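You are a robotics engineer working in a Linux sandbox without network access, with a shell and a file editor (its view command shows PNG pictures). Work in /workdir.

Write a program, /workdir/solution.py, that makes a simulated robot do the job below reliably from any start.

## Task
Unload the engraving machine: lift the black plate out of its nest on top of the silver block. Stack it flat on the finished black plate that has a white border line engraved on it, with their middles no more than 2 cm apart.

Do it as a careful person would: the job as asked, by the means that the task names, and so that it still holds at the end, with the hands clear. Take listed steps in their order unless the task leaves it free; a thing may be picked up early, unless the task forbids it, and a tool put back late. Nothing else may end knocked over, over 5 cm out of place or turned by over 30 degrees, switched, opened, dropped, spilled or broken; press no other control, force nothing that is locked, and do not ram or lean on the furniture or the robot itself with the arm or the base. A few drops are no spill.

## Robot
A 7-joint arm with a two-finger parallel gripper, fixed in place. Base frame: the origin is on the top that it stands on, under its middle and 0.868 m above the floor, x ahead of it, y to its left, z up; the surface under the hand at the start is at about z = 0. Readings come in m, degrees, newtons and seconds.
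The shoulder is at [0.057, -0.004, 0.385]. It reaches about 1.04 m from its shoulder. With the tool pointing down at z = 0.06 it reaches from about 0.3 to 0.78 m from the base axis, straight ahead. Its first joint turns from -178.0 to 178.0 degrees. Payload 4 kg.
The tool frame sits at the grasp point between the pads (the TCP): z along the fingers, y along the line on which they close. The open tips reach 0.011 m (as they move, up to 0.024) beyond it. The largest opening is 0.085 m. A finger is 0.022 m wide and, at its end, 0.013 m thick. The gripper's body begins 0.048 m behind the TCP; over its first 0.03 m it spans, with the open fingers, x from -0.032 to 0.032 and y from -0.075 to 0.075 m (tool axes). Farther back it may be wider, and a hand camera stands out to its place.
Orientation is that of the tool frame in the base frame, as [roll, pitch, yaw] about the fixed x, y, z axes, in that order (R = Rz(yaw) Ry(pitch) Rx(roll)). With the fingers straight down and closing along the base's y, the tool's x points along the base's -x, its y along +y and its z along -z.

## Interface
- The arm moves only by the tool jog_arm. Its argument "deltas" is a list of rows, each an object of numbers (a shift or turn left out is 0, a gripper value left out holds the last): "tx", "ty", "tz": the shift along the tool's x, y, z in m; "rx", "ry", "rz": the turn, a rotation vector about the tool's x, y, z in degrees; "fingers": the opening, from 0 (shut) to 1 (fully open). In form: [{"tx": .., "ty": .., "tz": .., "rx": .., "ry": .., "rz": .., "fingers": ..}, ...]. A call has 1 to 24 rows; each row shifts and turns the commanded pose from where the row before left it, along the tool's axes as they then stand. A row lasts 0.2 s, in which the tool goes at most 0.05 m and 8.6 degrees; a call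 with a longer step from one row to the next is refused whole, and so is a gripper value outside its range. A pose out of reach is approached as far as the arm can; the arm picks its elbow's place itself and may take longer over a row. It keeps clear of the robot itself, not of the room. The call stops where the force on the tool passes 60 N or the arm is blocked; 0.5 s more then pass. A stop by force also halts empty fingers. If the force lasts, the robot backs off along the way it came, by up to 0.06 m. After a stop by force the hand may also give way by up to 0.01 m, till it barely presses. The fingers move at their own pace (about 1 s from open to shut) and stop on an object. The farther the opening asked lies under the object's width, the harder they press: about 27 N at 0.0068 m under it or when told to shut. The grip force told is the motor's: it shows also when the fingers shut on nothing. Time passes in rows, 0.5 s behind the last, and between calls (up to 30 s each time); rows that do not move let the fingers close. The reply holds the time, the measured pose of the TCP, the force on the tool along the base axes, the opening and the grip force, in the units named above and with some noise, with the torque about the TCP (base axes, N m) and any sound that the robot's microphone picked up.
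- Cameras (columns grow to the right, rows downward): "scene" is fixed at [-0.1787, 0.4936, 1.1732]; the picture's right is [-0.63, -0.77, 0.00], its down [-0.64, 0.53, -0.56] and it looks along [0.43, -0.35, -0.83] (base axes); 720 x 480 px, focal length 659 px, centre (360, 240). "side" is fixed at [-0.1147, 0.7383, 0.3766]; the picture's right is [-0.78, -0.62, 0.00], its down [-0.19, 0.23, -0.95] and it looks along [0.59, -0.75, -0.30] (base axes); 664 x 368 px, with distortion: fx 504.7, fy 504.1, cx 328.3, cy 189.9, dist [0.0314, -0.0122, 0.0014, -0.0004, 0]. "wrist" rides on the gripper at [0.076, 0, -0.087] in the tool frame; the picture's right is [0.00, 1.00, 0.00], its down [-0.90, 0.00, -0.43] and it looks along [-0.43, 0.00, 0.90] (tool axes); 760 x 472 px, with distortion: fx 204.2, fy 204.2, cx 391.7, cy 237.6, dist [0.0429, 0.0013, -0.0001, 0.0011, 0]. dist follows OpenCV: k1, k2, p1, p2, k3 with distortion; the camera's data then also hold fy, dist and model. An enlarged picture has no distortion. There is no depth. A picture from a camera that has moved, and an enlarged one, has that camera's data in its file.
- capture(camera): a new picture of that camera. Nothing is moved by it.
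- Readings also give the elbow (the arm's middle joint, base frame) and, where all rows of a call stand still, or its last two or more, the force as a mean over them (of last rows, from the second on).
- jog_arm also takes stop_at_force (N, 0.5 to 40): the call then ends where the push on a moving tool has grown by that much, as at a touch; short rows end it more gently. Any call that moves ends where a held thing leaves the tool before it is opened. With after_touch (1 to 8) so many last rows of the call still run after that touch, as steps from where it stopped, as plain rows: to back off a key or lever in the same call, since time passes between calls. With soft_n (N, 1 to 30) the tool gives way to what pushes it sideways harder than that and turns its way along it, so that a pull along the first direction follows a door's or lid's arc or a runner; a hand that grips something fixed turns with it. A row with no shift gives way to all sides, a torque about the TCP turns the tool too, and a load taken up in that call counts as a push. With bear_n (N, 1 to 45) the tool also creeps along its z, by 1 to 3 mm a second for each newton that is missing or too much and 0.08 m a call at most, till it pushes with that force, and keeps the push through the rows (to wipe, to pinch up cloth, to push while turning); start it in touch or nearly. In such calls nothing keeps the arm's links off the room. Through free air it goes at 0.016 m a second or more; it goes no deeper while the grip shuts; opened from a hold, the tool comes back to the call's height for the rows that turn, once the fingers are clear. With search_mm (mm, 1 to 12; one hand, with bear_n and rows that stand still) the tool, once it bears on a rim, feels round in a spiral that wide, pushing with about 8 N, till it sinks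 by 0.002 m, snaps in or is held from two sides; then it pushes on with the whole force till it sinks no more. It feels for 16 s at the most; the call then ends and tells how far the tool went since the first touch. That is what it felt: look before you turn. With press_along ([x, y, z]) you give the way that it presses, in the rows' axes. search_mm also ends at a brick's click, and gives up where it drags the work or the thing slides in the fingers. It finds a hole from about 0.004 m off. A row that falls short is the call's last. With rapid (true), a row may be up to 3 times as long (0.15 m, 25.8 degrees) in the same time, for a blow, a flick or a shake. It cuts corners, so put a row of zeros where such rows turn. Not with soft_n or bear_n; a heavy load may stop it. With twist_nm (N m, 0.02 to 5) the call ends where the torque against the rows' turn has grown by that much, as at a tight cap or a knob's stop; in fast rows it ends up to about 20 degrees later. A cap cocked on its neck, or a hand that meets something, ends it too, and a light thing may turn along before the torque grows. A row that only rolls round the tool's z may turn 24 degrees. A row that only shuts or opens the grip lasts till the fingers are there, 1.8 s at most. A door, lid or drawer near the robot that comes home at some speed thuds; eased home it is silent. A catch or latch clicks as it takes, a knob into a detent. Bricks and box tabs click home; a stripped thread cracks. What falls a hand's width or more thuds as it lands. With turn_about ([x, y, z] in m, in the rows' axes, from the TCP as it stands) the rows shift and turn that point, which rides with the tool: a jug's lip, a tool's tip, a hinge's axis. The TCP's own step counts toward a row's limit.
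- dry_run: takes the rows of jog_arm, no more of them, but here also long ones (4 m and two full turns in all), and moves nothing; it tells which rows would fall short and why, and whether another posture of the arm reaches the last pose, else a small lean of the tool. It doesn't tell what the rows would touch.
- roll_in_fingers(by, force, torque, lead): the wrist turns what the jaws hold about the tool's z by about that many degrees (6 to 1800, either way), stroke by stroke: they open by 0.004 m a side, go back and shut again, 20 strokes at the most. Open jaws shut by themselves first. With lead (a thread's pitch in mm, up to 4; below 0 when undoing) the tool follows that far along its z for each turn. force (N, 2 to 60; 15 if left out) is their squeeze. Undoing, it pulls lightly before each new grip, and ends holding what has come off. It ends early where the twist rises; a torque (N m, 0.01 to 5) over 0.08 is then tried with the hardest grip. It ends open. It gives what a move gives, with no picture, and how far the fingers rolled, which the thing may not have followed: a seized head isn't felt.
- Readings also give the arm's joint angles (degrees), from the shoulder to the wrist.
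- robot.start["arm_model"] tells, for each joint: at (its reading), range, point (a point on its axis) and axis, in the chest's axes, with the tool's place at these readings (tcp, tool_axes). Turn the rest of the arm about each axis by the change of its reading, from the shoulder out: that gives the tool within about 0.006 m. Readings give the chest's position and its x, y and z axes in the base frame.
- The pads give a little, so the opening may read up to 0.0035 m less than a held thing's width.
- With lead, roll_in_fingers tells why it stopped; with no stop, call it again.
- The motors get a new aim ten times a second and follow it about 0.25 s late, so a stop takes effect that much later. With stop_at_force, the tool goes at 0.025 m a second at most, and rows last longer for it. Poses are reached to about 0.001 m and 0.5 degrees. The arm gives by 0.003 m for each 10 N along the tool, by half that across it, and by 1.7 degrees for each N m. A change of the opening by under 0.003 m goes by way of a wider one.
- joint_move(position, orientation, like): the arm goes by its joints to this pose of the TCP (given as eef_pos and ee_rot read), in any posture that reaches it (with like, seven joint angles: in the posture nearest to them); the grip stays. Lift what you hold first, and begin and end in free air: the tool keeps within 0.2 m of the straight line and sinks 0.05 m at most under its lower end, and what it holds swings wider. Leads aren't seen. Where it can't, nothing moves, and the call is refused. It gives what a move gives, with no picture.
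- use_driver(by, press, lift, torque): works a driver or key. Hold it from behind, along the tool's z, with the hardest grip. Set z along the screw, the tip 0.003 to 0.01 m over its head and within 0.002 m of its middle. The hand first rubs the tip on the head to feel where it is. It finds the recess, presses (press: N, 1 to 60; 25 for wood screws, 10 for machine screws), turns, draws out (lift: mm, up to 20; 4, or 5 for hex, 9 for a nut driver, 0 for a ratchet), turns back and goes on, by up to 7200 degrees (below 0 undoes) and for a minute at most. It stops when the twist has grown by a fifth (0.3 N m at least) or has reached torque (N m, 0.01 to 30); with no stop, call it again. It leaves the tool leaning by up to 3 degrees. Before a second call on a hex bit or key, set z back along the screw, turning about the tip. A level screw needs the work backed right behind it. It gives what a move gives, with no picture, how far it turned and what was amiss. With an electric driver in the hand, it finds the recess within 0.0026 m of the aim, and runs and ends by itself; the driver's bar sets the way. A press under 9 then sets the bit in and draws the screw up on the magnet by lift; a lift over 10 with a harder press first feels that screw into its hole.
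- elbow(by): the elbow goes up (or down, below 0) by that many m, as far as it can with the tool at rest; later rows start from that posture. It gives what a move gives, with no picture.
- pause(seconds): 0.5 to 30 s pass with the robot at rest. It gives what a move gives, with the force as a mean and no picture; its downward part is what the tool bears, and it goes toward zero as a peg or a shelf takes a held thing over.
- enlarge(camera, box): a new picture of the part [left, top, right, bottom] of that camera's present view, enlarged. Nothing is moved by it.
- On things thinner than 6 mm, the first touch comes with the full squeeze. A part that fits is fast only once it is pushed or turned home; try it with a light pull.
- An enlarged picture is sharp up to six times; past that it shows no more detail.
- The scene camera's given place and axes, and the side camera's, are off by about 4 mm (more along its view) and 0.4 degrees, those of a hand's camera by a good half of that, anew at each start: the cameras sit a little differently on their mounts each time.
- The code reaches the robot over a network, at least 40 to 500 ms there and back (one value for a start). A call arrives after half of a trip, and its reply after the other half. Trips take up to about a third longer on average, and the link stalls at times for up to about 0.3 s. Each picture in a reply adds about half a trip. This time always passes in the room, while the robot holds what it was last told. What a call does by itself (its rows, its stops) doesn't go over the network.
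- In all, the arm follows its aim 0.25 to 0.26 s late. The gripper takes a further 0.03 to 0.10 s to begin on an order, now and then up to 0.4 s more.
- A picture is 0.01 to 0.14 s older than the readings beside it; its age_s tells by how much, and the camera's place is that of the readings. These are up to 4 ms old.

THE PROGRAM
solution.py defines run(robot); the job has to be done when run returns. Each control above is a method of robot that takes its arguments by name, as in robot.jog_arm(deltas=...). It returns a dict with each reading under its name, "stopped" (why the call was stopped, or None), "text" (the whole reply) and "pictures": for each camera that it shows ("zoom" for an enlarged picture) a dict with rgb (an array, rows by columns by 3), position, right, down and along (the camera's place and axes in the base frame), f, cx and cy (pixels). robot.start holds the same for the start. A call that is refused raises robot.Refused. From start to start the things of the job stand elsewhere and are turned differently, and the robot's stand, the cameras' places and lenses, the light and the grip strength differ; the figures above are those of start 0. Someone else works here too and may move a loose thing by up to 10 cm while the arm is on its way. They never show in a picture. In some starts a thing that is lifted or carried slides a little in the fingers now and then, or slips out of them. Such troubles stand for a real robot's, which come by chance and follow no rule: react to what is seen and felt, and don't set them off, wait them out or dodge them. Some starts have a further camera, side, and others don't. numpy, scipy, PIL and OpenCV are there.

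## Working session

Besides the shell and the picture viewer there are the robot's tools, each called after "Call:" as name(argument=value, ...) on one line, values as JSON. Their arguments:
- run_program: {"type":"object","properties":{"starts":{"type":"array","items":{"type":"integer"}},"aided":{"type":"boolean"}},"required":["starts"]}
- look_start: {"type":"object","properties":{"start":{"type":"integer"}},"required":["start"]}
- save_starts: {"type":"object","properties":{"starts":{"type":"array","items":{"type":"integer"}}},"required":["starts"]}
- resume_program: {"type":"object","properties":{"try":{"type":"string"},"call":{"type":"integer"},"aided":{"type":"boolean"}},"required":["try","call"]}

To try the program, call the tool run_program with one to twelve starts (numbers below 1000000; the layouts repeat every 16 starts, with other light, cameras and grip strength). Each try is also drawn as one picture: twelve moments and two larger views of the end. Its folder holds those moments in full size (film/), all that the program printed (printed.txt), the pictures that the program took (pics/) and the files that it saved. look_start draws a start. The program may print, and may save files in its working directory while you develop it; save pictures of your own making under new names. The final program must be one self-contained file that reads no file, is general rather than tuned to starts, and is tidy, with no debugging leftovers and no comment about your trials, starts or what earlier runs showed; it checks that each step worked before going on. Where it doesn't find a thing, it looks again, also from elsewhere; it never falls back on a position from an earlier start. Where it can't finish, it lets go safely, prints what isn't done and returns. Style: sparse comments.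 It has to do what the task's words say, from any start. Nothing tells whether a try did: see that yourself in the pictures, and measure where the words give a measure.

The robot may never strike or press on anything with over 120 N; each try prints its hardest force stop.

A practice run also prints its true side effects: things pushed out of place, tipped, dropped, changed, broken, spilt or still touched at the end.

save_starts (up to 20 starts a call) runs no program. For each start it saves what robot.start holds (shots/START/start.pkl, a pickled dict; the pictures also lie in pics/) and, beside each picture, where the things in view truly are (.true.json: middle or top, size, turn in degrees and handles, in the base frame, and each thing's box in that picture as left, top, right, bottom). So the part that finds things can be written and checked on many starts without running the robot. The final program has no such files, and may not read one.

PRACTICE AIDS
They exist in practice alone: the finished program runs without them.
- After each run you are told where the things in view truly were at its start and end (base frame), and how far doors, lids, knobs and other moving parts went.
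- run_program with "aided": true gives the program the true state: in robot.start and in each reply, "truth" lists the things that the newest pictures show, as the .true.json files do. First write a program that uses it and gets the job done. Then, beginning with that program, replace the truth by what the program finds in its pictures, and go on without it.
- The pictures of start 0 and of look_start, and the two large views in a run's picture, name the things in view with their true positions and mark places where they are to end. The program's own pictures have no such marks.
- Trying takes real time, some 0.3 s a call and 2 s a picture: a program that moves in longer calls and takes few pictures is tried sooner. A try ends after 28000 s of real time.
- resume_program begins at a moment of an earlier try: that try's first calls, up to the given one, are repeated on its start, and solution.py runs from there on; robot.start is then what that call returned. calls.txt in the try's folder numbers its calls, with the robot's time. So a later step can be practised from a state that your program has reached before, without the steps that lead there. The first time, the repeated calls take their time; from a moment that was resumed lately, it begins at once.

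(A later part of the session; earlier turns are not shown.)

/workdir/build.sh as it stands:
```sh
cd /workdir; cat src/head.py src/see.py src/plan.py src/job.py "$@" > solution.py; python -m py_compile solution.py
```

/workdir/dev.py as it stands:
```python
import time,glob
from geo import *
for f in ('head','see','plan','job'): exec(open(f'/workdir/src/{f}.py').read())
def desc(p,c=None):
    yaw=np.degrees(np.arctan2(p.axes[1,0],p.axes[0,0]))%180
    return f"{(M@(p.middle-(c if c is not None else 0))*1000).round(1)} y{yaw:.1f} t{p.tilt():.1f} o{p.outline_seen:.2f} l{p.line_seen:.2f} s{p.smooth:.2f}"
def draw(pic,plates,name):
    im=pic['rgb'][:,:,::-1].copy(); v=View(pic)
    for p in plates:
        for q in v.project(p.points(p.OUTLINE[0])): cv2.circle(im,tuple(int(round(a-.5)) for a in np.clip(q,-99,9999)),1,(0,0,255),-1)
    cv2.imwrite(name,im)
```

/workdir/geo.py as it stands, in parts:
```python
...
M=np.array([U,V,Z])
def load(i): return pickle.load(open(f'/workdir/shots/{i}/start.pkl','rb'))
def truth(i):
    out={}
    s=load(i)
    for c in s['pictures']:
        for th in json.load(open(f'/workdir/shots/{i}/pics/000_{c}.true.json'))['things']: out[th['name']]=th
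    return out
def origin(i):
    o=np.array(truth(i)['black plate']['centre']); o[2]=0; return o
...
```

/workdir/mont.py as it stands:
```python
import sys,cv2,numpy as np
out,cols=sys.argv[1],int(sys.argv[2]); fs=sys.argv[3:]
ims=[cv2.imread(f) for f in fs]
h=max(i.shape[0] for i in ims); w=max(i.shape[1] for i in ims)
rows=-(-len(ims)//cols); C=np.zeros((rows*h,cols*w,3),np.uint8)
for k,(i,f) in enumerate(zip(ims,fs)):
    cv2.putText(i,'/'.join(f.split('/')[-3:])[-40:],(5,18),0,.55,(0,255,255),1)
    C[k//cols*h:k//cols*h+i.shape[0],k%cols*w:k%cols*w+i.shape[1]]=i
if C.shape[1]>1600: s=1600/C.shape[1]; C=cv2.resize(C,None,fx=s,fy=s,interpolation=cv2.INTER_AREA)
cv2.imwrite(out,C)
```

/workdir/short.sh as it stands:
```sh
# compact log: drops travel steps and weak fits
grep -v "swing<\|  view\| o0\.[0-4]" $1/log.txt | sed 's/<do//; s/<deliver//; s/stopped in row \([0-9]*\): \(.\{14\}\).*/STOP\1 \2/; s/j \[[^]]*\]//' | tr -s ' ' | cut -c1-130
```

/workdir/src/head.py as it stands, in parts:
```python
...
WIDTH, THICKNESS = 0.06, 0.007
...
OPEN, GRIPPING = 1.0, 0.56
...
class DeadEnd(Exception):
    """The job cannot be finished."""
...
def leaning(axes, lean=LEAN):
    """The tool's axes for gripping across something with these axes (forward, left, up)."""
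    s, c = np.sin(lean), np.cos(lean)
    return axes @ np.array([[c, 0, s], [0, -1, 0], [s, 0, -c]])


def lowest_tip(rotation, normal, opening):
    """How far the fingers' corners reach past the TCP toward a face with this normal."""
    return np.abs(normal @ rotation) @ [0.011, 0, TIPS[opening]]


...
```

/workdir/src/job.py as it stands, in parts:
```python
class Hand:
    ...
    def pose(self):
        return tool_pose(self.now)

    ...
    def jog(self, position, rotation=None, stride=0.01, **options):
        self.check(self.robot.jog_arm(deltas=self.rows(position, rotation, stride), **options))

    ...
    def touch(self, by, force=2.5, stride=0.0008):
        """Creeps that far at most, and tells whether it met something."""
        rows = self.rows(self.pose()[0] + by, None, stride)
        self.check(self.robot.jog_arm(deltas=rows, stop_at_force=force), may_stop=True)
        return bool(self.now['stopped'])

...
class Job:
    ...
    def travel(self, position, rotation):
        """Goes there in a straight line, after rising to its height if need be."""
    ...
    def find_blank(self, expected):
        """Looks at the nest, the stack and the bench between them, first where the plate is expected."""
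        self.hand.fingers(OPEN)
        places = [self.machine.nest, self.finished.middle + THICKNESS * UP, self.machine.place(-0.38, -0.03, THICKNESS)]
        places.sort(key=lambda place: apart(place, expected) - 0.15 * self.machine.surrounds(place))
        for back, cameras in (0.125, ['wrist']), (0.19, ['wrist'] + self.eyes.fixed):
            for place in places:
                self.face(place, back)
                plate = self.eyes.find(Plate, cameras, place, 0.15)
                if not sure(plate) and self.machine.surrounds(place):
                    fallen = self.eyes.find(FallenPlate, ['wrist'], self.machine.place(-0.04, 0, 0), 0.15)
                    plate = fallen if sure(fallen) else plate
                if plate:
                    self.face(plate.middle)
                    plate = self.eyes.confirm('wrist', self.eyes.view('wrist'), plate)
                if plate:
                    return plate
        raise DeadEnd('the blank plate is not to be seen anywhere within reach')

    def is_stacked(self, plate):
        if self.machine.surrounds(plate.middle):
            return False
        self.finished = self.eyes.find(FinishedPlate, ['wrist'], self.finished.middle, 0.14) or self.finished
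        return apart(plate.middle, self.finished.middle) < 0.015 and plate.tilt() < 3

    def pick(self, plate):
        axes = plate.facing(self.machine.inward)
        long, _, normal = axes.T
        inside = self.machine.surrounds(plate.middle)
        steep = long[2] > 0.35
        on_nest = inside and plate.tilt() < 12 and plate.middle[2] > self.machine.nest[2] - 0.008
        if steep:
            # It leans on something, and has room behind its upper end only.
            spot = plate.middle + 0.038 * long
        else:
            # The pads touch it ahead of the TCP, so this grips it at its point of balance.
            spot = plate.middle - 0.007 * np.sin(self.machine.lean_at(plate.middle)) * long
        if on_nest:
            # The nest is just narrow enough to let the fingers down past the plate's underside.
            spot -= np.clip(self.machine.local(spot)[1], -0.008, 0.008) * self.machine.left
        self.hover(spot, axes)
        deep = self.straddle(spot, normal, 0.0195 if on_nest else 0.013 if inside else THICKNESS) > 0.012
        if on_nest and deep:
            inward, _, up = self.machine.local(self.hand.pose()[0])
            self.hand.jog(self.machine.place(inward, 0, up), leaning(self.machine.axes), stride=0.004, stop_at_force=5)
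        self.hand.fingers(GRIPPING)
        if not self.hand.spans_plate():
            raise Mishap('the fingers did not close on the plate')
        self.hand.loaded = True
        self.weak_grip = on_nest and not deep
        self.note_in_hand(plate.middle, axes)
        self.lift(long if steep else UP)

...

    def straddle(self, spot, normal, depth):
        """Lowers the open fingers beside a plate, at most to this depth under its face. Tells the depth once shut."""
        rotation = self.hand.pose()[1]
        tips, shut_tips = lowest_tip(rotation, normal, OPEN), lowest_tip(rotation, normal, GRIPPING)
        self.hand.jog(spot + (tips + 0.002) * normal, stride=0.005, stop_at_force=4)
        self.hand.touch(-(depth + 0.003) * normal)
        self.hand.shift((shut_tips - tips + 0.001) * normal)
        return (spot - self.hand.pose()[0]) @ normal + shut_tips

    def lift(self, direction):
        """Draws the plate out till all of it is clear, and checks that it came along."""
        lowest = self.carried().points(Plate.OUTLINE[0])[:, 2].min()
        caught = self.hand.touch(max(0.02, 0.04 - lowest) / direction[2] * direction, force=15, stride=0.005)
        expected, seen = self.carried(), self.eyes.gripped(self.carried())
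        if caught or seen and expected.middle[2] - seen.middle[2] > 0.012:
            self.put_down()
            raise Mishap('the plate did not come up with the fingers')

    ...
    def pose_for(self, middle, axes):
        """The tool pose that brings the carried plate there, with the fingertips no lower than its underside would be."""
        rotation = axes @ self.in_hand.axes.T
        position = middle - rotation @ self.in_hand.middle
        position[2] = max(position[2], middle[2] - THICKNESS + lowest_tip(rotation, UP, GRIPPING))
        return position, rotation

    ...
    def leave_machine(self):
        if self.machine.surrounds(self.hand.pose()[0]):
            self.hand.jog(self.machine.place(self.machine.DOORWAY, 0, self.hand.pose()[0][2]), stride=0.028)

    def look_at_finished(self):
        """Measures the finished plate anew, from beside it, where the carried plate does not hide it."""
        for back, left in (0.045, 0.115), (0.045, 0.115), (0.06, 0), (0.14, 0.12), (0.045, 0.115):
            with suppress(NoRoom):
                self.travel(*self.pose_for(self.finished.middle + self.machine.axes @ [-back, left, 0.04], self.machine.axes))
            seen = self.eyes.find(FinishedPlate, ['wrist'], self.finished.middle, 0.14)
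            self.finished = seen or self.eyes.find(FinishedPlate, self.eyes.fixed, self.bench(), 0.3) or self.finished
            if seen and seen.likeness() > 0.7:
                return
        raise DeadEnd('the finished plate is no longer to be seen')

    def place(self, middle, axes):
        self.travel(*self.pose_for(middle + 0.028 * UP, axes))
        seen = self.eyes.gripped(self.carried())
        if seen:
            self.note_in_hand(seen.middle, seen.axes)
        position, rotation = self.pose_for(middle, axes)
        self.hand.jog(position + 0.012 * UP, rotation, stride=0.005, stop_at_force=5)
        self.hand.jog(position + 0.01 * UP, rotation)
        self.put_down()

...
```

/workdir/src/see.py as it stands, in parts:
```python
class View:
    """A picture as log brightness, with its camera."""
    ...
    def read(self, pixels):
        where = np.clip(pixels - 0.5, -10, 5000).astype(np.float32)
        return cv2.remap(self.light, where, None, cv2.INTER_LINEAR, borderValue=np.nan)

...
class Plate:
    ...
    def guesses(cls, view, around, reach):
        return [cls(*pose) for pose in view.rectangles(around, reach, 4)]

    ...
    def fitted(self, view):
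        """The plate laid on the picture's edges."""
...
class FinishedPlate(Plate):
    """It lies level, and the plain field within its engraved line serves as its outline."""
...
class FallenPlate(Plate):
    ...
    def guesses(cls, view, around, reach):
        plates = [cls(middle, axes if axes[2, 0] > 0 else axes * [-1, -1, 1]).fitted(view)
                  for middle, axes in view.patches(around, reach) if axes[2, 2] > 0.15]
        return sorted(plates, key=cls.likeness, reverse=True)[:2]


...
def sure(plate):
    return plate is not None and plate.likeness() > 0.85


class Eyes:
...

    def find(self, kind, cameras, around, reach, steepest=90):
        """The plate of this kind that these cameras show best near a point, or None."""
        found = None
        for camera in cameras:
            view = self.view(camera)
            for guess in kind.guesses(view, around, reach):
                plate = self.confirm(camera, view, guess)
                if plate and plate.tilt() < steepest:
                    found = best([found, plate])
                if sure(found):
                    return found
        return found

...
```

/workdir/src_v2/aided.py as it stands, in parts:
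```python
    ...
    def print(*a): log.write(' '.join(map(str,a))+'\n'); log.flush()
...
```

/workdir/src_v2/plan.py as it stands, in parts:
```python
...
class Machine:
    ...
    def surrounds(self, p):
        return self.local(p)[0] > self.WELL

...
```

```bash
cd /workdir; grep -n -i "stopped\|force" runs/020_start11/calls.txt | head -8 | cut -c1-260; grep -m1 "touch<lift" runs/020_start11/log.txt | cut -c1-220; sh short.sh runs/020_start11 | grep "fingers<pick\|touch<lift"; for s in 2 3 4 5 6 9 12; do sh short.sh runs/020_start$s | grep -m2 "fingers<pick\|touch<lift" | cut -c1-100; done; python mont.py /tmp/m.png 2 $(ls runs/020_start6/pics/*wrist.png | tail -5 | head -4); python -c "
import cv2; im=cv2.imread('/tmp/m.png'); cv2.imwrite('/tmp/m.png',cv2.resize(im,None,fx=1000/im.shape[1],fy=1000/im.shape[1],interpolation=cv2.INTER_AREA))"
```

```text
52.2 touch<lift<pick [-4.9 -0.7 62.5] j [ 75 -67  32 -28] gap75@4 F [-1.8  2.1  1.4] w 0.0597 34.4 stopped in row 3: the force on the tool changed by as much a 
50.8 fingers<pick [-4.7 -0.2 60.1] gap75@4 F [ 0.4 3. -0.3] w 0.0597 34.7 
52.2 touch<lift<pick [-4.9 -0.7 62.5] gap75@4 F [-1.8 2.1 1.4] w 0.0597 34.4 STOP3 the force on t
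78.2 fingers<pick [-4.5 -0.6 60.7] gap75@4 F [0.5 3.2 0.5] w 0.06 34.8 
79.8 touch<lift<pick [-4.8 -1.6 80.3] gap68@0 F [-0.4 0.4 -0.9] w 0.06 35.2 
110.4 fingers<pick [-20.4 -0.1 68.4] gap76@0 F [ 0.6 3.7 -0.6] w 0.0602 34.6 
112.1 touch<lift<pick [-19.7 -3.1 87.6] gap60@0 F [ 0.2 -0.2 -1.4] w 0.0602 35.0 
52.1 fingers<pick [-3.7 0. 58. ] gap75@4 F [-0.9 -3.7 1.5] w 0.0599 41.7 
53.5 touch<lift<pick [-3.5 3.5 78.1] gap71@0 F [ 0.8 0.5 -1.1] w 0.0599 41.5 
52.6 fingers<pick [-6.9 -0. 53.3] gap74@4 F [ 1.2 -1.1 0. ] w 0.0604 29.9 
54.4 touch<lift<pick [-6.5 1.3 73.4] gap72@0 F [-0.6 -0.6 -0.8] w 0.0604 30.3 
44.7 fingers<pick [-2.6 0.2 54.3] gap75@4 F [0.7 0.3 0.7] w 0.0603 43.9 
46.3 touch<lift<pick [-1.6 -0.4 74.5] gap71@0 F [ 0.1 0.2 -0.7] w 0.0603 43.5 
39.8 fingers<pick [-5.3 -0.2 54.4] gap75@4 F [0.1 0.6 1.5] w 0.0598 40.8 
41.2 touch<lift<pick [-5.2 -0.1 74. ] gap72@0 F [ 0.3 -0.3 -1. ] w 0.0598 40.8 
48.1 fingers<pick [-2.3 -0.2 56.5] gap73@4 F [-2.3 -3.5 1.6] w 0.0599 25.8 
49.8 touch<lift<pick [-3.7 3.5 76.8] gap71@0 F [ 0.1 -0.1 0.1] w 0.0599 26.4 
41.1 fingers<pick [-3.7 -0.1 59.3] gap76@4 F [ 0.3 -2.1 0.4] w 0.0602 38.8 
42.5 touch<lift<pick [-3.3 2.1 78.6] gap70@0 F [-0.7 0. -1.1] w 0.0602 38.5 
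51.6 fingers<pick [-3.7 0.2 57.9] gap75@4 F [-0.4 2. -0.7] w 0.06 20.6 
53.2 touch<lift<pick [-3.5 -0.7 78.3] gap69@0 F [-0.2 -0.2 -0.8] w 0.06 21.3 
```

View /tmp/m.png

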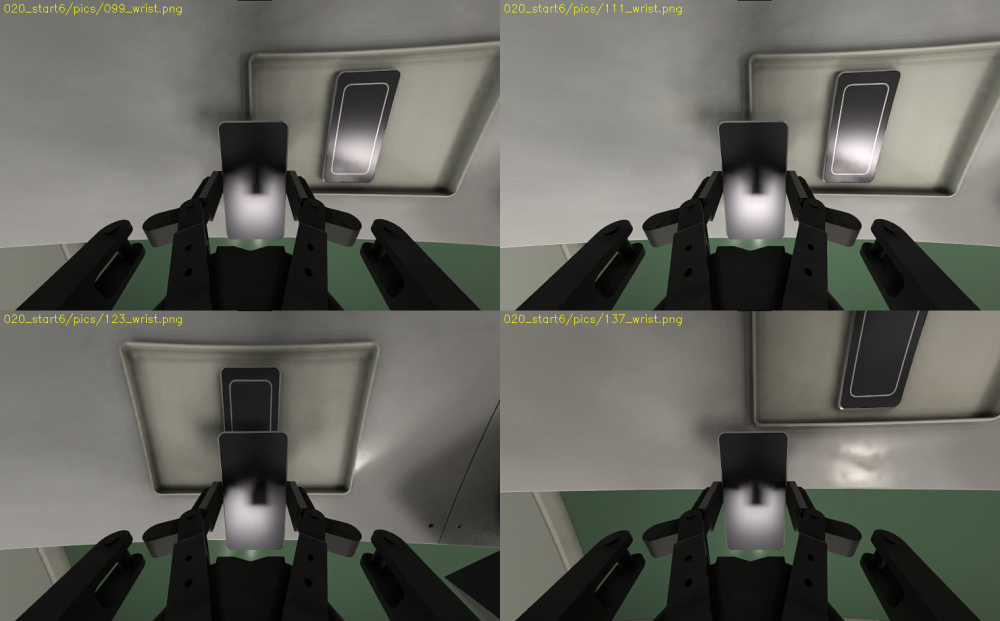

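```bash
cd /workdir; cat > tglare.py <<'E'
from dev import *
import json
def pic(path):
    d=json.load(open(path[:-4]+'.json')); d['rgb']=cv2.imread(path)[:,:,::-1]; return d
o=origin(6); e=np.array(truth(6)['engraved plate']['centre'])+[0,0,.0035]
print(M@(e-o))
for n in '099','111','123','137':
    v=View(pic(f'runs/020_start6/pics/{n}_wrist.png'))
    print(n,[desc(p,o) for p in FinishedPlate.guesses(v,e,.14)]); print('   direct',desc(FinishedPlate(e+[.003,.002,0],M.T).fitted(v),o))
E
python tglare.py; sed -n '/touch<lift/,$p' runs/020_start6/log.txt | tail -62 | grep "view\|fit" | cut -c1-80 | head -24
```

```text
[-0.5176 -0.1966  0.0115]
099 ['[-531.7 -103.2   11.5] y44.0 t0.0 o0.00 l0.00 s0.00', '[-495.   -94.8   11.5] y128.0 t0.0 o0.00 l0.00 s0.00', '[-514.8 -256.    11.5] y136.0 t0.0 o0.00 l0.00 s0.00', '[-664.7 -159.8   11.5] y124.0 t0.0 o0.00 l0.00 s0.00']
   direct [-516.  -194.8    9.2] y135.1 t0.0 o0.96 l1.00 s1.00
111 ['[-531.7 -103.2   11.5] y44.0 t0.0 o0.00 l0.00 s0.00', '[-495.   -94.8   11.5] y128.0 t0.0 o0.00 l0.00 s0.00', '[-664.7 -159.8   11.5] y124.0 t0.0 o0.00 l0.00 s0.00', '[-514.8 -256.    11.5] y136.0 t0.0 o0.00 l0.00 s0.00']
   direct [-516.  -194.9    9.1] y135.0 t0.0 o0.91 l0.94 s1.00
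123 ['[-517.6 -190.9   11.5] y132.0 t0.0 o0.00 l0.00 s0.00', '[-715.6 -188.1   11.5] y44.0 t0.0 o0.00 l0.00 s0.00', '[-516.2 -277.2   11.5] y136.0 t0.0 o0.00 l0.00 s0.00', '[-517.6 -108.9   11.5] y136.0 t0.0 o0.00 l0.00 s0.00']
   direct [-517.2 -184.6    7.5] y122.1 t0.0 o0.19 l0.30 s0.89
137 ['[-687.3 -202.2   11.5] y44.0 t0.0 o0.00 l0.00 s0.00', '[-643.5 -144.2   11.5] y140.0 t0.0 o0.00 l0.00 s0.00', '[-642.1 -142.8   11.5] y140.0 t0.0 o0.00 l0.00 s0.00', '[-630.7 -111.7   11.5] y40.0 t0.0 o0.00 l0.00 s0.00']
   direct [-515.1 -193.2   10.9] y135.1 t0.0 o0.59 l0.59 s0.65
  view wrist
   fit Fin [-523.2  -96.2   35.2] y45.9 t0.1 o0.49 l0.20 s0.95
   fit Fin [-499.1  -96.6   26.3] y130.9 t0.0 o0.23 l0.20 s0.94
   fit Fin [-655.2 -155.4   14.5] y143.4 t0.0 o0.20 l0.03 s0.82
   fit Fin [-447.4 -126.3  -30.1] y45.1 t0.0 o0.36 l0.48 s1.00
  view scene
   fit Fin [-510.3 -204.3   -5.1] y147.0 t0.1 o0.14 l0.32 s0.93
   fit Fin [-518.1 -199.3    9.2] y140.3 t0.0 o0.20 l0.42 s0.88
   fit Fin [-508.6 -145.7   48.6] y19.4 t0.1 o0.14 l0.07 s0.86
   fit Fin [-457.4 -182.9   47.5] y176.4 t0.1 o0.14 l0.11 s1.00
  view wrist
   fit Fin [-519.7 -185.8   15.2] y124.0 t0.0 o0.18 l0.38 s0.91
   fit Fin [-684.3 -189.4   30.3] y44.9 t0.0 o0.26 l0.02 s0.90
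   fit Fin [-684.2 -189.4   30.4] y45.0 t0.1 o0.29 l0.01 s0.89
   fit Fin [-511.3 -143.6   62.4] y135.6 t0.0 o0.26 l0.00 s0.93
  view scene
   fit Fin [-552.4 -265.1   84.4] y7.4 t0.1 o0.18 l0.11 s0.87
   fit Fin [-524.6 -166.9  -61.5] y44.9 t0.1 o0.42 l0.51 s1.00
   fit Fin [-558.4 -238.4   -2.8] y116.5 t0.0 o0.12 l0.14 s0.94
   fit Fin [-433.3 -385.3  -18. ] y0.1 t0.0 o0.07 l0.06 s0.99
  view wrist
   fit Fin [-668.1 -178.2   48. ] y45.1 t0.0 o0.29 l0.07 s0.94
   fit Fin [-644.6 -147.8   -5.1] y155.5 t0.0 o0.10 l0.02 s0.93
   fit Fin [-621.4 -114.9   52. ] y38.3 t0.1 o0.11 l0.16 s0.94
```

```bash
cd /workdir; python - <<'E'
p='src/see.py'; s=open(p).read()
s=s.replace('''    def find(self, kind, cameras, around, reach, steepest=90):
        """The plate of this kind that these cameras show best near a point, or None."""
        found = None
        for camera in cameras:
            view = self.view(camera)
            for guess in kind.guesses(view, around, reach):
''','''    def find(self, kind, cameras, around, reach, axes=None, steepest=90):
        """The plate of this kind that these cameras show best near a point, or None. Axes tell how it lay there."""
        found = None
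        for camera in cameras:
            view = self.view(camera)
            for guess in ([] if axes is None else [kind(around, axes)]) + kind.guesses(view, around, reach):
''')
open(p,'w').write(s)
p='src/job.py'; s=open(p).read()
a=s.index("    def straddle("); b=s.index("    def lift(")
s=s[:a]+'''    def straddle(self, spot, normal, limit):
        """Lowers the open fingers beside a plate till they touch, and leaves them room to shut. Tells how deep they grip."""
        rotation = self.hand.pose()[1]
        tips, shut_tips = lowest_tip(rotation, normal, OPEN), lowest_tip(rotation, normal, GRIPPING)
        self.hand.jog(spot + (tips + 0.002) * normal, stride=0.005, stop_at_force=4)
        self.hand.touch(-(limit + 0.002) * normal)
        reached = (spot - self.hand.pose()[0]) @ normal + tips
        depth = reached - max(0.001, 0.18 * reached)
        self.hand.jog(spot + (shut_tips - depth) * normal)
        return depth

'''+s[b:]
s=s.replace("0.0195 if on_nest else 0.013 if inside else THICKNESS) > 0.012","0.029 if on_nest else 0.016 if inside else 0.0085) > 0.012")
s=s.replace("""            self.hand.jog(self.machine.place(self.machine.DOORWAY, 0, self.hand.pose()[0][2]), stride=0.028)
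""","""            doorway = self.machine.place(self.machine.DOORWAY, 0, self.hand.pose()[0][2])
            self.hand.jog(doorway, leaning(self.machine.axes), stride=0.028)
""")
a=s.index("        for back, left in (0.045, 0.115), (0.045"); b=s.index("    def place(self, middle, axes):")
s=s[:a]+'''        for back, left in (0.045, 0.115), (0.045, 0.115), (0.0, 0.15), (0.09, 0.13), (0.045, -0.115):
            with suppress(NoRoom):
                self.travel(*self.pose_for(self.finished.middle + self.machine.axes @ [-back, left, 0.04], self.machine.axes))
            if sure(self.find_finished(['wrist'])):
                return
            seen = self.find_finished(self.eyes.fixed + ['wrist'])
        if not seen:
            raise DeadEnd('the finished plate is no longer to be seen')

'''+s[b:]
s=s.replace('''    def is_stacked(self, plate):
        if self.machine.surrounds(plate.middle):
            return False
        self.finished = self.eyes.find(FinishedPlate, ['wrist'], self.finished.middle, 0.14) or self.finished
''','''    def find_finished(self, cameras):
        seen = self.eyes.find(FinishedPlate, cameras, self.finished.middle, 0.16, self.finished.axes)
        self.finished = seen or self.finished
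        return seen

    def is_stacked(self, plate):
        if self.machine.surrounds(plate.middle):
            return False
        self.find_finished(['wrist'])
''')
s=s.replace("plate = self.eyes.find(Plate, cameras, place, 0.15)","plate = self.eyes.find(Plate, cameras, place, 0.15, self.machine.axes)")
open(p,'w').write(s)
E
python mkdrop.py 5:m:-10:-22:79 6:m:-305:0:79 7:m:-60:0:79 8:m:-63:8:79 13:t:-30:0:60 14:t:-100:100:65 15:m:-30:-18:79; sh build.sh src/devlog.py src/devdrop_cases.py src/devnoside.py
```

```text
7
```

Call:
run_program(starts=[5,6,7,8,13,14,15], aided=true)

```text
start 5: the program ran to its end; ended at 126 s after 131 calls; force stops 0; side effects: none; picture: runs/021_start5/film.png
truly, at the start (base frame, m): black plate middle [0.79, -0.017, 0.053], turned -135.0 degrees; engraved plate middle [0.245, 0.25, 0.008], turned -135.0 degrees; outfeed tray middle [0.245, 0.25, 0.007], turned -135.0 degrees; infeed tray middle [0.153, -0.167, 0.007], turned -135.0 degrees
truly, at the end (base frame, m): black plate middle [0.68, -0.099, -0.057], turned -110.0 degrees; engraved plate middle [0.245, 0.25, 0.008], turned -135.0 degrees; outfeed tray middle [0.245, 0.25, 0.007], turned -135.0 degrees
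truly, parts that move: pendant handwheel turns from 0 (shut) to 360 (open) degrees: -0 at the start, -0 to -0 on the way, -0 at the end; axis knob turns from 0 (shut) to -135 (open) degrees: -0 at the start, -0 to -0 on the way, -0 at the end; step knob turns from 0 (shut) to -90 (open) degrees: -0 at the start, -0 to -0 on the way, -0 at the end; machine table slides from 0 (shut) to 228 (open) mm: 0 at the start, 0 to 0 on the way, 0 at the end; spindle nose turns from 0 (shut) to 360 (open) degrees: 0 at the start, 0 to 0 on the way, 0 at the end; spindle head slides from 0 (shut) to 60 (open) mm: -0 at the start, -0 to -0 on the way, -0 at the end
case m -0.01 -0.022 0.079
Trying again: the plate slipped in the fingers
Not done: the plate is not stacked on the finished plate, because the blank plate is not to be seen anywhere within reach.

start 6: the program ran to its end; ended at 184 s after 149 calls; force stops 0; side effects: none; picture: runs/021_start6/film.png
truly, at the start (base frame, m): black plate middle [0.826, 0.018, 0.053], turned -135.0 degrees; engraved plate middle [0.321, 0.245, 0.008], turned -135.0 degrees; outfeed tray middle [0.321, 0.245, 0.007], turned -135.0 degrees; pendant handwheel middle [0.637, 0.613, 0.197], turned to -0.0 degrees (shut 0.0, open 360.0); handwheel pendant middle [0.631, 0.617, 0.154], turned -139.0 degrees; axis knob middle [0.619, 0.646, 0.162], turned to -0.0 degrees (shut 0.0, open -135.0); step knob middle [0.596, 0.665, 0.133], turned to -0.0 degrees (shut 0.0, open -90.0)
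truly, at the end (base frame, m): black plate middle [0.492, 0.305, 0.004], turned -147.0 degrees; engraved plate middle [0.321, 0.245, 0.008], turned -135.0 degrees; outfeed tray middle [0.321, 0.245, 0.007], turned -135.0 degrees; handwheel pendant middle [0.631, 0.617, 0.154], turned -139.0 degrees; pendant handwheel middle [0.637, 0.613, 0.197], turned to -0.0 degrees (shut 0.0, open 360.0)
truly, parts that move: pendant handwheel turns from 0 (shut) to 360 (open) degrees: -0 at the start, -0 to -0 on the way, -0 at the end; axis knob turns from 0 (shut) to -135 (open) degrees: -0 at the start, -0 to -0 on the way, -0 at the end; step knob turns from 0 (shut) to -90 (open) degrees: -0 at the start, -0 to -0 on the way, -0 at the end; machine table slides from 0 (shut) to 228 (open) mm: 0 at the start, 0 to 0 on the way, 0 at the end; spindle head slides from 0 (shut) to 60 (open) mm: -0 at the start, -0 to -0 on the way, -0 at the end; spindle nose turns from 0 (shut) to 360 (open) degrees: 0 at the start, 0 to 0 on the way, 0 at the end
case m -0.305 0.0 0.079
Trying again: the plate slipped in the fingers
Trying again: the plate slipped in the fingers
Trying again: stopped in row 7: the force on the tool changed by as much as was asked; the commanded pose now lies on the row's line, as far along as the tool got
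Trying again: stopped in row 7: the force on the tool changed by as much as was asked; the commanded pose now lies on the row's line, as far along as the tool got
Trying again: stopped in row 7: the force on the tool changed by as much as was asked; the commanded pose now lies on the row's line, as far along as the tool got
Trying again: stopped in row 7: the force on the tool changed by as much as was asked; the commanded pose now lies on the row's line, as far along as the tool got
Not done: the plate is not stacked on the finished plate, because the plate cannot be gripped where it lies.

start 7: the program ran to its end; ended at 123 s after 123 calls; force stops 0; side effects: plate was dropped, not set down; picture: runs/021_start7/film.png
truly, at the start (base frame, m): black plate middle [0.861, 0.054, 0.053], turned -135.0 degrees; engraved plate middle [0.297, 0.339, 0.008], turned -135.0 degrees; outfeed tray middle [0.297, 0.339, 0.007], turned -135.0 degrees
truly, at the end (base frame, m): black plate middle [0.562, 0.075, -0.254], turned -69.0 degrees; engraved plate middle [0.297, 0.339, 0.008], turned -135.0 degrees; outfeed tray middle [0.297, 0.339, 0.007], turned -135.0 degrees
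truly, parts that move: pendant handwheel turns from 0 (shut) to 360 (open) degrees: -0 at the start, -0 to -0 on the way, -0 at the end; axis knob turns from 0 (shut) to -135 (open) degrees: -0 at the start, -0 to -0 on the way, -0 at the end; step knob turns from 0 (shut) to -90 (open) degrees: -0 at the start, -0 to -0 on the way, -0 at the end; machine table slides from 0 (shut) to 228 (open) mm: 0 at the start, 0 to 0 on the way, 0 at the end; spindle nose turns from 0 (shut) to 360 (open) degrees: 0 at the start, 0 to 0 on the way, 0 at the end; spindle head slides from 0 (shut) to 60 (open) mm: -0 at the start, -0 to -0 on the way, -0 at the end
case m -0.06 0.0 0.079
Trying again: the plate slipped in the fingers
Not done: the plate is not stacked on the finished plate, because the blank plate is not to be seen anywhere within reach.

start 8: the program ran to its end; ended at 108 s after 122 calls; force stops 0; side effects: plate was dropped, not set down; picture: runs/021_start8/film.png
truly, at the start (base frame, m): black plate middle [0.861, 0.124, 0.053], turned -135.0 degrees; engraved plate middle [0.355, 0.397, 0.008], turned -135.0 degrees; infeed tray middle [0.263, -0.02, 0.007], turned -135.0 degrees; outfeed tray middle [0.355, 0.397, 0.007], turned -135.0 degrees
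truly, at the end (base frame, m): black plate middle [0.716, 0.284, -0.254], turned 146.0 degrees; engraved plate middle [0.355, 0.397, 0.008], turned -135.0 degrees; outfeed tray middle [0.355, 0.397, 0.007], turned -135.0 degrees
truly, parts that move: pendant handwheel turns from 0 (shut) to 360 (open) degrees: -0 at the start, -0 to -0 on the way, -0 at the end; axis knob turns from 0 (shut) to -135 (open) degrees: -0 at the start, -0 to -0 on the way, -0 at the end; step knob turns from 0 (shut) to -90 (open) degrees: -0 at the start, -0 to -0 on the way, -0 at the end; machine table slides from 0 (shut) to 228 (open) mm: 0 at the start, 0 to 0 on the way, 0 at the end; spindle head slides from 0 (shut) to 60 (open) mm: -0 at the start, -0 to -0 on the way, -0 at the end; spindle nose turns from 0 (shut) to 360 (open) degrees: 0 at the start, 0 to 0 on the way, 0 at the end
case m -0.063 0.008 0.079
Trying again: the plate slipped in the fingers
Not done: the plate is not stacked on the finished plate, because the blank plate is not to be seen anywhere within reach.

start 13: the program ran to its end; ended at 198 s after 143 calls; force stops 0; side effects: none; picture: runs/021_start13/film.png
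truly, at the start (base frame, m): black plate middle [0.79, -0.017, 0.053], turned -135.0 degrees; engraved plate middle [0.301, 0.272, 0.008], turned -135.0 degrees; outfeed tray middle [0.301, 0.272, 0.007], turned -135.0 degrees; pendant handwheel middle [0.602, 0.578, 0.197], turned to -0.0 degrees (shut 0.0, open 360.0); handwheel pendant middle [0.595, 0.582, 0.154], turned -139.0 degrees; axis knob middle [0.584, 0.61, 0.162], turned to -0.0 degrees (shut 0.0, open -135.0); step knob middle [0.561, 0.629, 0.133], turned to -0.0 degrees (shut 0.0, open -90.0)
truly, at the end (base frame, m): black plate middle [0.299, 0.27, 0.015], turned -135.0 degrees; engraved plate middle [0.301, 0.272, 0.008], turned -135.0 degrees; outfeed tray middle [0.301, 0.272, 0.007], turned -135.0 degrees; handwheel pendant middle [0.595, 0.582, 0.154], turned -139.0 degrees
truly, parts that move: pendant handwheel turns from 0 (shut) to 360 (open) degrees: -0 at the start, -0 to -0 on the way, -0 at the end; axis knob turns from 0 (shut) to -135 (open) degrees: -0 at the start, -0 to -0 on the way, -0 at the end; step knob turns from 0 (shut) to -90 (open) degrees: -0 at the start, -0 to -0 on the way, -0 at the end; machine table slides from 0 (shut) to 228 (open) mm: 0 at the start, 0 to 0 on the way, 0 at the end; spindle head slides from 0 (shut) to 60 (open) mm: -0 at the start, -0 to -0 on the way, -0 at the end; spindle nose turns from 0 (shut) to 360 (open) degrees: 0 at the start, 0 to 0 on the way, 0 at the end
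case t -0.03 0.0 0.06
Trying again: the plate slipped in the fingers
Done: the plate lies on the finished plate.

start 14: the program ran to its end; ended at 148 s after 130 calls; force stops 0; side effects: plate tipped; plate on the floor; plate was dropped, not set down; picture: runs/021_start14/film.png
truly, at the start (base frame, m): black plate middle [0.755, -0.053, 0.053], turned -135.0 degrees; engraved plate middle [0.255, 0.227, 0.008], turned -135.0 degrees; outfeed tray middle [0.255, 0.227, 0.007], turned -135.0 degrees; pendant handwheel middle [0.566, 0.543, 0.197], turned to -0.0 degrees (shut 0.0, open 360.0); handwheel pendant middle [0.56, 0.546, 0.154], turned -139.0 degrees; axis knob middle [0.548, 0.575, 0.162], turned to -0.0 degrees (shut 0.0, open -135.0); step knob middle [0.526, 0.594, 0.133], turned to -0.0 degrees (shut 0.0, open -90.0); sliding guard middle [0.6, 0.239, 0.679], slid to 0.45 (shut 0.0, open 0.45); pendant cord middle [0.744, 0.548, 0.197]
truly, at the end (base frame, m): black plate middle [0.335, 0.562, -0.864], turned -145.0 degrees; engraved plate middle [0.255, 0.227, 0.008], turned -135.0 degrees; machine table middle [0.787, -0.088, -0.067], slid to 0.0 (shut 0.0, open 0.228); spindle nose middle [1.002, -0.052, 0.074], turned to 0.0 degrees (shut 0.0, open 360.0); outfeed tray middle [0.255, 0.227, 0.007], turned -135.0 degrees
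truly, parts that move: pendant handwheel turns from 0 (shut) to 360 (open) degrees: -0 at the start, -0 to -0 on the way, -0 at the end; axis knob turns from 0 (shut) to -135 (open) degrees: -0 at the start, -0 to -0 on the way, -0 at the end; step knob turns from 0 (shut) to -90 (open) degrees: -0 at the start, -0 to -0 on the way, -0 at the end; sliding guard slides from 0 (shut) to 450 (open) mm: 450 at the start, 450 to 450 on the way, 450 at the end; machine table slides from 0 (shut) to 228 (open) mm: 0 at the start, 0 to 0 on the way, 0 at the end; spindle head slides from 0 (shut) to 60 (open) mm: -0 at the start, -0 to -0 on the way, -0 at the end; spindle nose turns from 0 (shut) to 360 (open) degrees: 0 at the start, 0 to 0 on the way, 0 at the end
case t -0.1 0.1 0.065
Trying again: the plate slipped in the fingers
Not done: the plate is not stacked on the finished plate, because the blank plate is not to be seen anywhere within reach.

start 15: the program ran to its end; ended at 156 s after 105 calls; force stops 0; side effects: none; picture: runs/021_start15/film.png
truly, at the start (base frame, m): black plate middle [0.79, -0.017, 0.053], turned -135.0 degrees; engraved plate middle [0.301, 0.272, 0.008], turned -135.0 degrees; outfeed tray middle [0.301, 0.272, 0.007], turned -135.0 degrees; handwheel pendant middle [0.595, 0.582, 0.154], turned -139.0 degrees; axis knob middle [0.584, 0.61, 0.162], turned to -0.0 degrees (shut 0.0, open -135.0); step knob middle [0.561, 0.629, 0.133], turned to -0.0 degrees (shut 0.0, open -90.0)
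truly, at the end (base frame, m): black plate middle [0.298, 0.272, 0.015], turned -135.0 degrees; engraved plate middle [0.3, 0.272, 0.008], turned -135.0 degrees; outfeed tray middle [0.301, 0.272, 0.007], turned -135.0 degrees; handwheel pendant middle [0.595, 0.582, 0.154], turned -139.0 degrees
truly, parts that move: axis knob turns from 0 (shut) to -135 (open) degrees: -0 at the start, -0 to -0 on the way, -0 at the end; step knob turns from 0 (shut) to -90 (open) degrees: -0 at the start, -0 to -0 on the way, -0 at the end; machine table slides from 0 (shut) to 228 (open) mm: 0 at the start, 0 to 0 on the way, 0 at the end; spindle head slides from 0 (shut) to 60 (open) mm: -0 at the start, -0 to -0 on the way, -0 at the end; spindle nose turns from 0 (shut) to 360 (open) degrees: 0 at the start, 0 to 0 on the way, 0 at the end
Trying again: the plate did not come up with the fingers
case m -0.03 -0.018 0.079
Trying again: the plate slipped in the fingers
Done: the plate lies on the finished plate.
```

```bash
cd /workdir; sh short.sh runs/021_start6 | sed -n '/^[0-9.]* _lv/,$p' | grep -v "fingers<find\| o0\.[0-6]\|jog<travel\|fit Fin" | cut -c1-110 | head -42; echo == 15; sh short.sh runs/021_start15 | grep -m1 -A11 "jog<straddle" | cut -c1-110; echo == 5;  sh short.sh runs/021_start5 | sed -n '/^[0-9.]* _lv/,$p' | head -8
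```

```text
55.1 _lv [-304.1 3. 79.1] gap76@10 F [0.5 1.1 0.4] w 0.0475 0.1 
 TRUE black plate [-301.2 2.8 9. ] -136.0 5
 fit Pla [-298.3 6.3 12.3] y133.8 t5.4 o0.91 l0.00 s1.00
 fit Pla [-299.4 5.8 11.8] y133.8 t5.5 o0.88 l0.00 s1.00
74.1 jog<straddle<pick [-304.6 5. 27.7] gap95@1 F [ 0.2 -0.5 0.2] w 0.0849 0.0 
77.6 touch<straddle<pick [-301.5 4.9 17.3] gap97@1 F [-0.5 -0.4 0.3] w 0.0849 0.1 
78.5 jog<straddle<pick [-302.4 6.3 26.9] gap93@1 F [0.4 0.4 0.6] w 0.0849 0.0 
80.0 fingers<pick [-302.7 6.4 26.9] gap93@1 F [0.1 0.3 0.7] w 0.0601 25.7 
 TRUE black plate [-301.2 5.7 9. ] -136.0 5
82.1 touch<lift<pick [-303. 7.6 61.7] gap78@1 F [ 0.1 0.4 -1.3] w 0.0601 25.8 
 TRUE black plate [-301.2 7.1 44. ] -136.0 5
 gripped [-300.3 10.8 47.6] y134.4 t3.4 o0.72 l0.00 s0.99 guess [-299.7 7.1 46.6]
 TRUE black plate [-366.3 -17. 44. ] -135.0 4
 TRUE black plate [-432. -34.6 25. ] -136.0 18
 TRUE black plate [-439.1 -33.2 4. ] -147.0 0
 fit Pla [-436.9 -29.9 6.3] y122.8 t0.7 o0.98 l0.00 s1.00
 fit Pla [-436.4 -29.8 6.5] y122.8 t0.6 o1.00 l0.00 s1.00
106.1 jog<straddle<pick [-436.6 -30. 24.7] gap70@1 F [-0.1 0.1 1.4] w 0.0851 0.5 STOP7 the force on t
 fit Pla [-437. -29.9 6.6] y122.8 t0.7 o0.98 l0.00 s1.00
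 fit Pla [-436.2 -29.7 6.5] y122.8 t0.6 o1.00 l0.00 s1.00
128.0 jog<straddle<pick [-435.7 -30.5 24.6] gap71@1 F [ 0.2 -0.1 1.7] w 0.0851 0.5 STOP7 the force on t
 fit Pla [-436.6 -29.9 6.4] y122.8 t0.7 o0.97 l0.00 s1.00
 fit Pla [-436.4 -29.7 6.5] y122.8 t0.6 o1.00 l0.00 s1.00
149.3 jog<straddle<pick [-435.9 -30.7 24.7] gap70@1 F [-0.6 -0.7 0.9] w 0.0851 0.2 STOP7 the force on t
 fit Pla [-436.9 -29.8 6.3] y122.8 t0.7 o0.98 l0.00 s1.00
 fit Pla [-436.4 -29.7 6.4] y122.8 t0.6 o1.00 l0.01 s1.00
170.7 jog<straddle<pick [-436.6 -31.7 24.5] gap71@1 F [ 0.4 -1.6 1.1] w 0.0851 0.3 STOP7 the force on t
 fit Pla [-436.8 -29.9 6.4] y122.8 t0.6 o0.98 l0.00 s1.00
 fit Pla [-436.4 -29.8 6.4] y122.8 t0.6 o0.99 l0.00 s1.00
== 15
44.3 jog<straddle<pick [-3.5 -0.3 72.9] gap74@0 F [0.2 0.5 0.9] w 0.0851 0.0 
49.5 touch<straddle<pick [-4.1 0.1 47.4] gap76@4 F [-0.3 0.3 0.3] w 0.0851 0.4 STOP22 the force on t
50.7 jog<straddle<pick [-4. -0.1 57.6] gap76@4 F [-0.1 0.1 -0.6] w 0.0851 0.2 
51.8 jog<pick [-4.4 0. 58.5] gap75@4 F [-0.7 0.4 0.4] w 0.0851 0.1 
53.4 fingers<pick [-4.2 -0.3 58.2] gap75@4 F [ 0. 0.4 -0.5] w 0.06 42.6 
54.8 touch<lift<pick [-4.2 -0.3 58.9] gap75@4 F [0.1 1.1 0.2] w 0.06 42.4 STOP3 the force on t
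 gripped [ 1. -0.1 56.9] y134.9 t1.4 o0.86 l0.01 s1.00 guess [ 1.1 -0.3 55.5]
57.4 touch<put_down<lift [-4. -0.3 59.2] gap76@4 F [-0.1 1.1 -0.6] w 0.06 42.8 STOP2 the force on t
 TRUE black plate [ 0.7 -0.7 54. ] -135.0 0
58.4 jog<put_down<lift [-3.9 -0.4 59.6] gap75@4 F [-0.6 0.8 -0.9] w 0.06 42.8 
59.9 fingers<put_down<lift [-3.5 -1.1 60.2] gap75@4 F [-0.1 0.3 0.1] w 0.0852 0.1 
 TRUE black plate [ 0. 0. 53.] -135.0 0
== 5
43.3 _lv [ -9.8 -23. 79.4] gap63@0 F [-0.8 -0. 0.5] w 0.0472 0.1 
 TRUE black plate [ 0.7 -74.2 24. ] -136.0 37
45.8 fingers<find_blank [ -9.9 -23.1 79.3] gap63@0 F [ 0.7 -0.4 0.2] w 0.0853 0.0 
 TRUE black plate [ -19.8 -135.8 -57. ] -110.0 0
47.2 jog<travel<face [-11. -23.8 112.1] gap38@0 F [ 0.6 -0.1 0.6] w 0.0853 0.1 
 fit Pla [98.4 -3. 43.5] y48.7 t13.6 o0.52 l0.02 s1.00
 fit Pla [-20.4 142.1 65.9] y134.9 t0.4 o0.60 l0.04 s0.92
 fit Fal [ -26.9 -121.5 -27.2] y159.6 t9.1 o1.00 l0.02 s1.00
```

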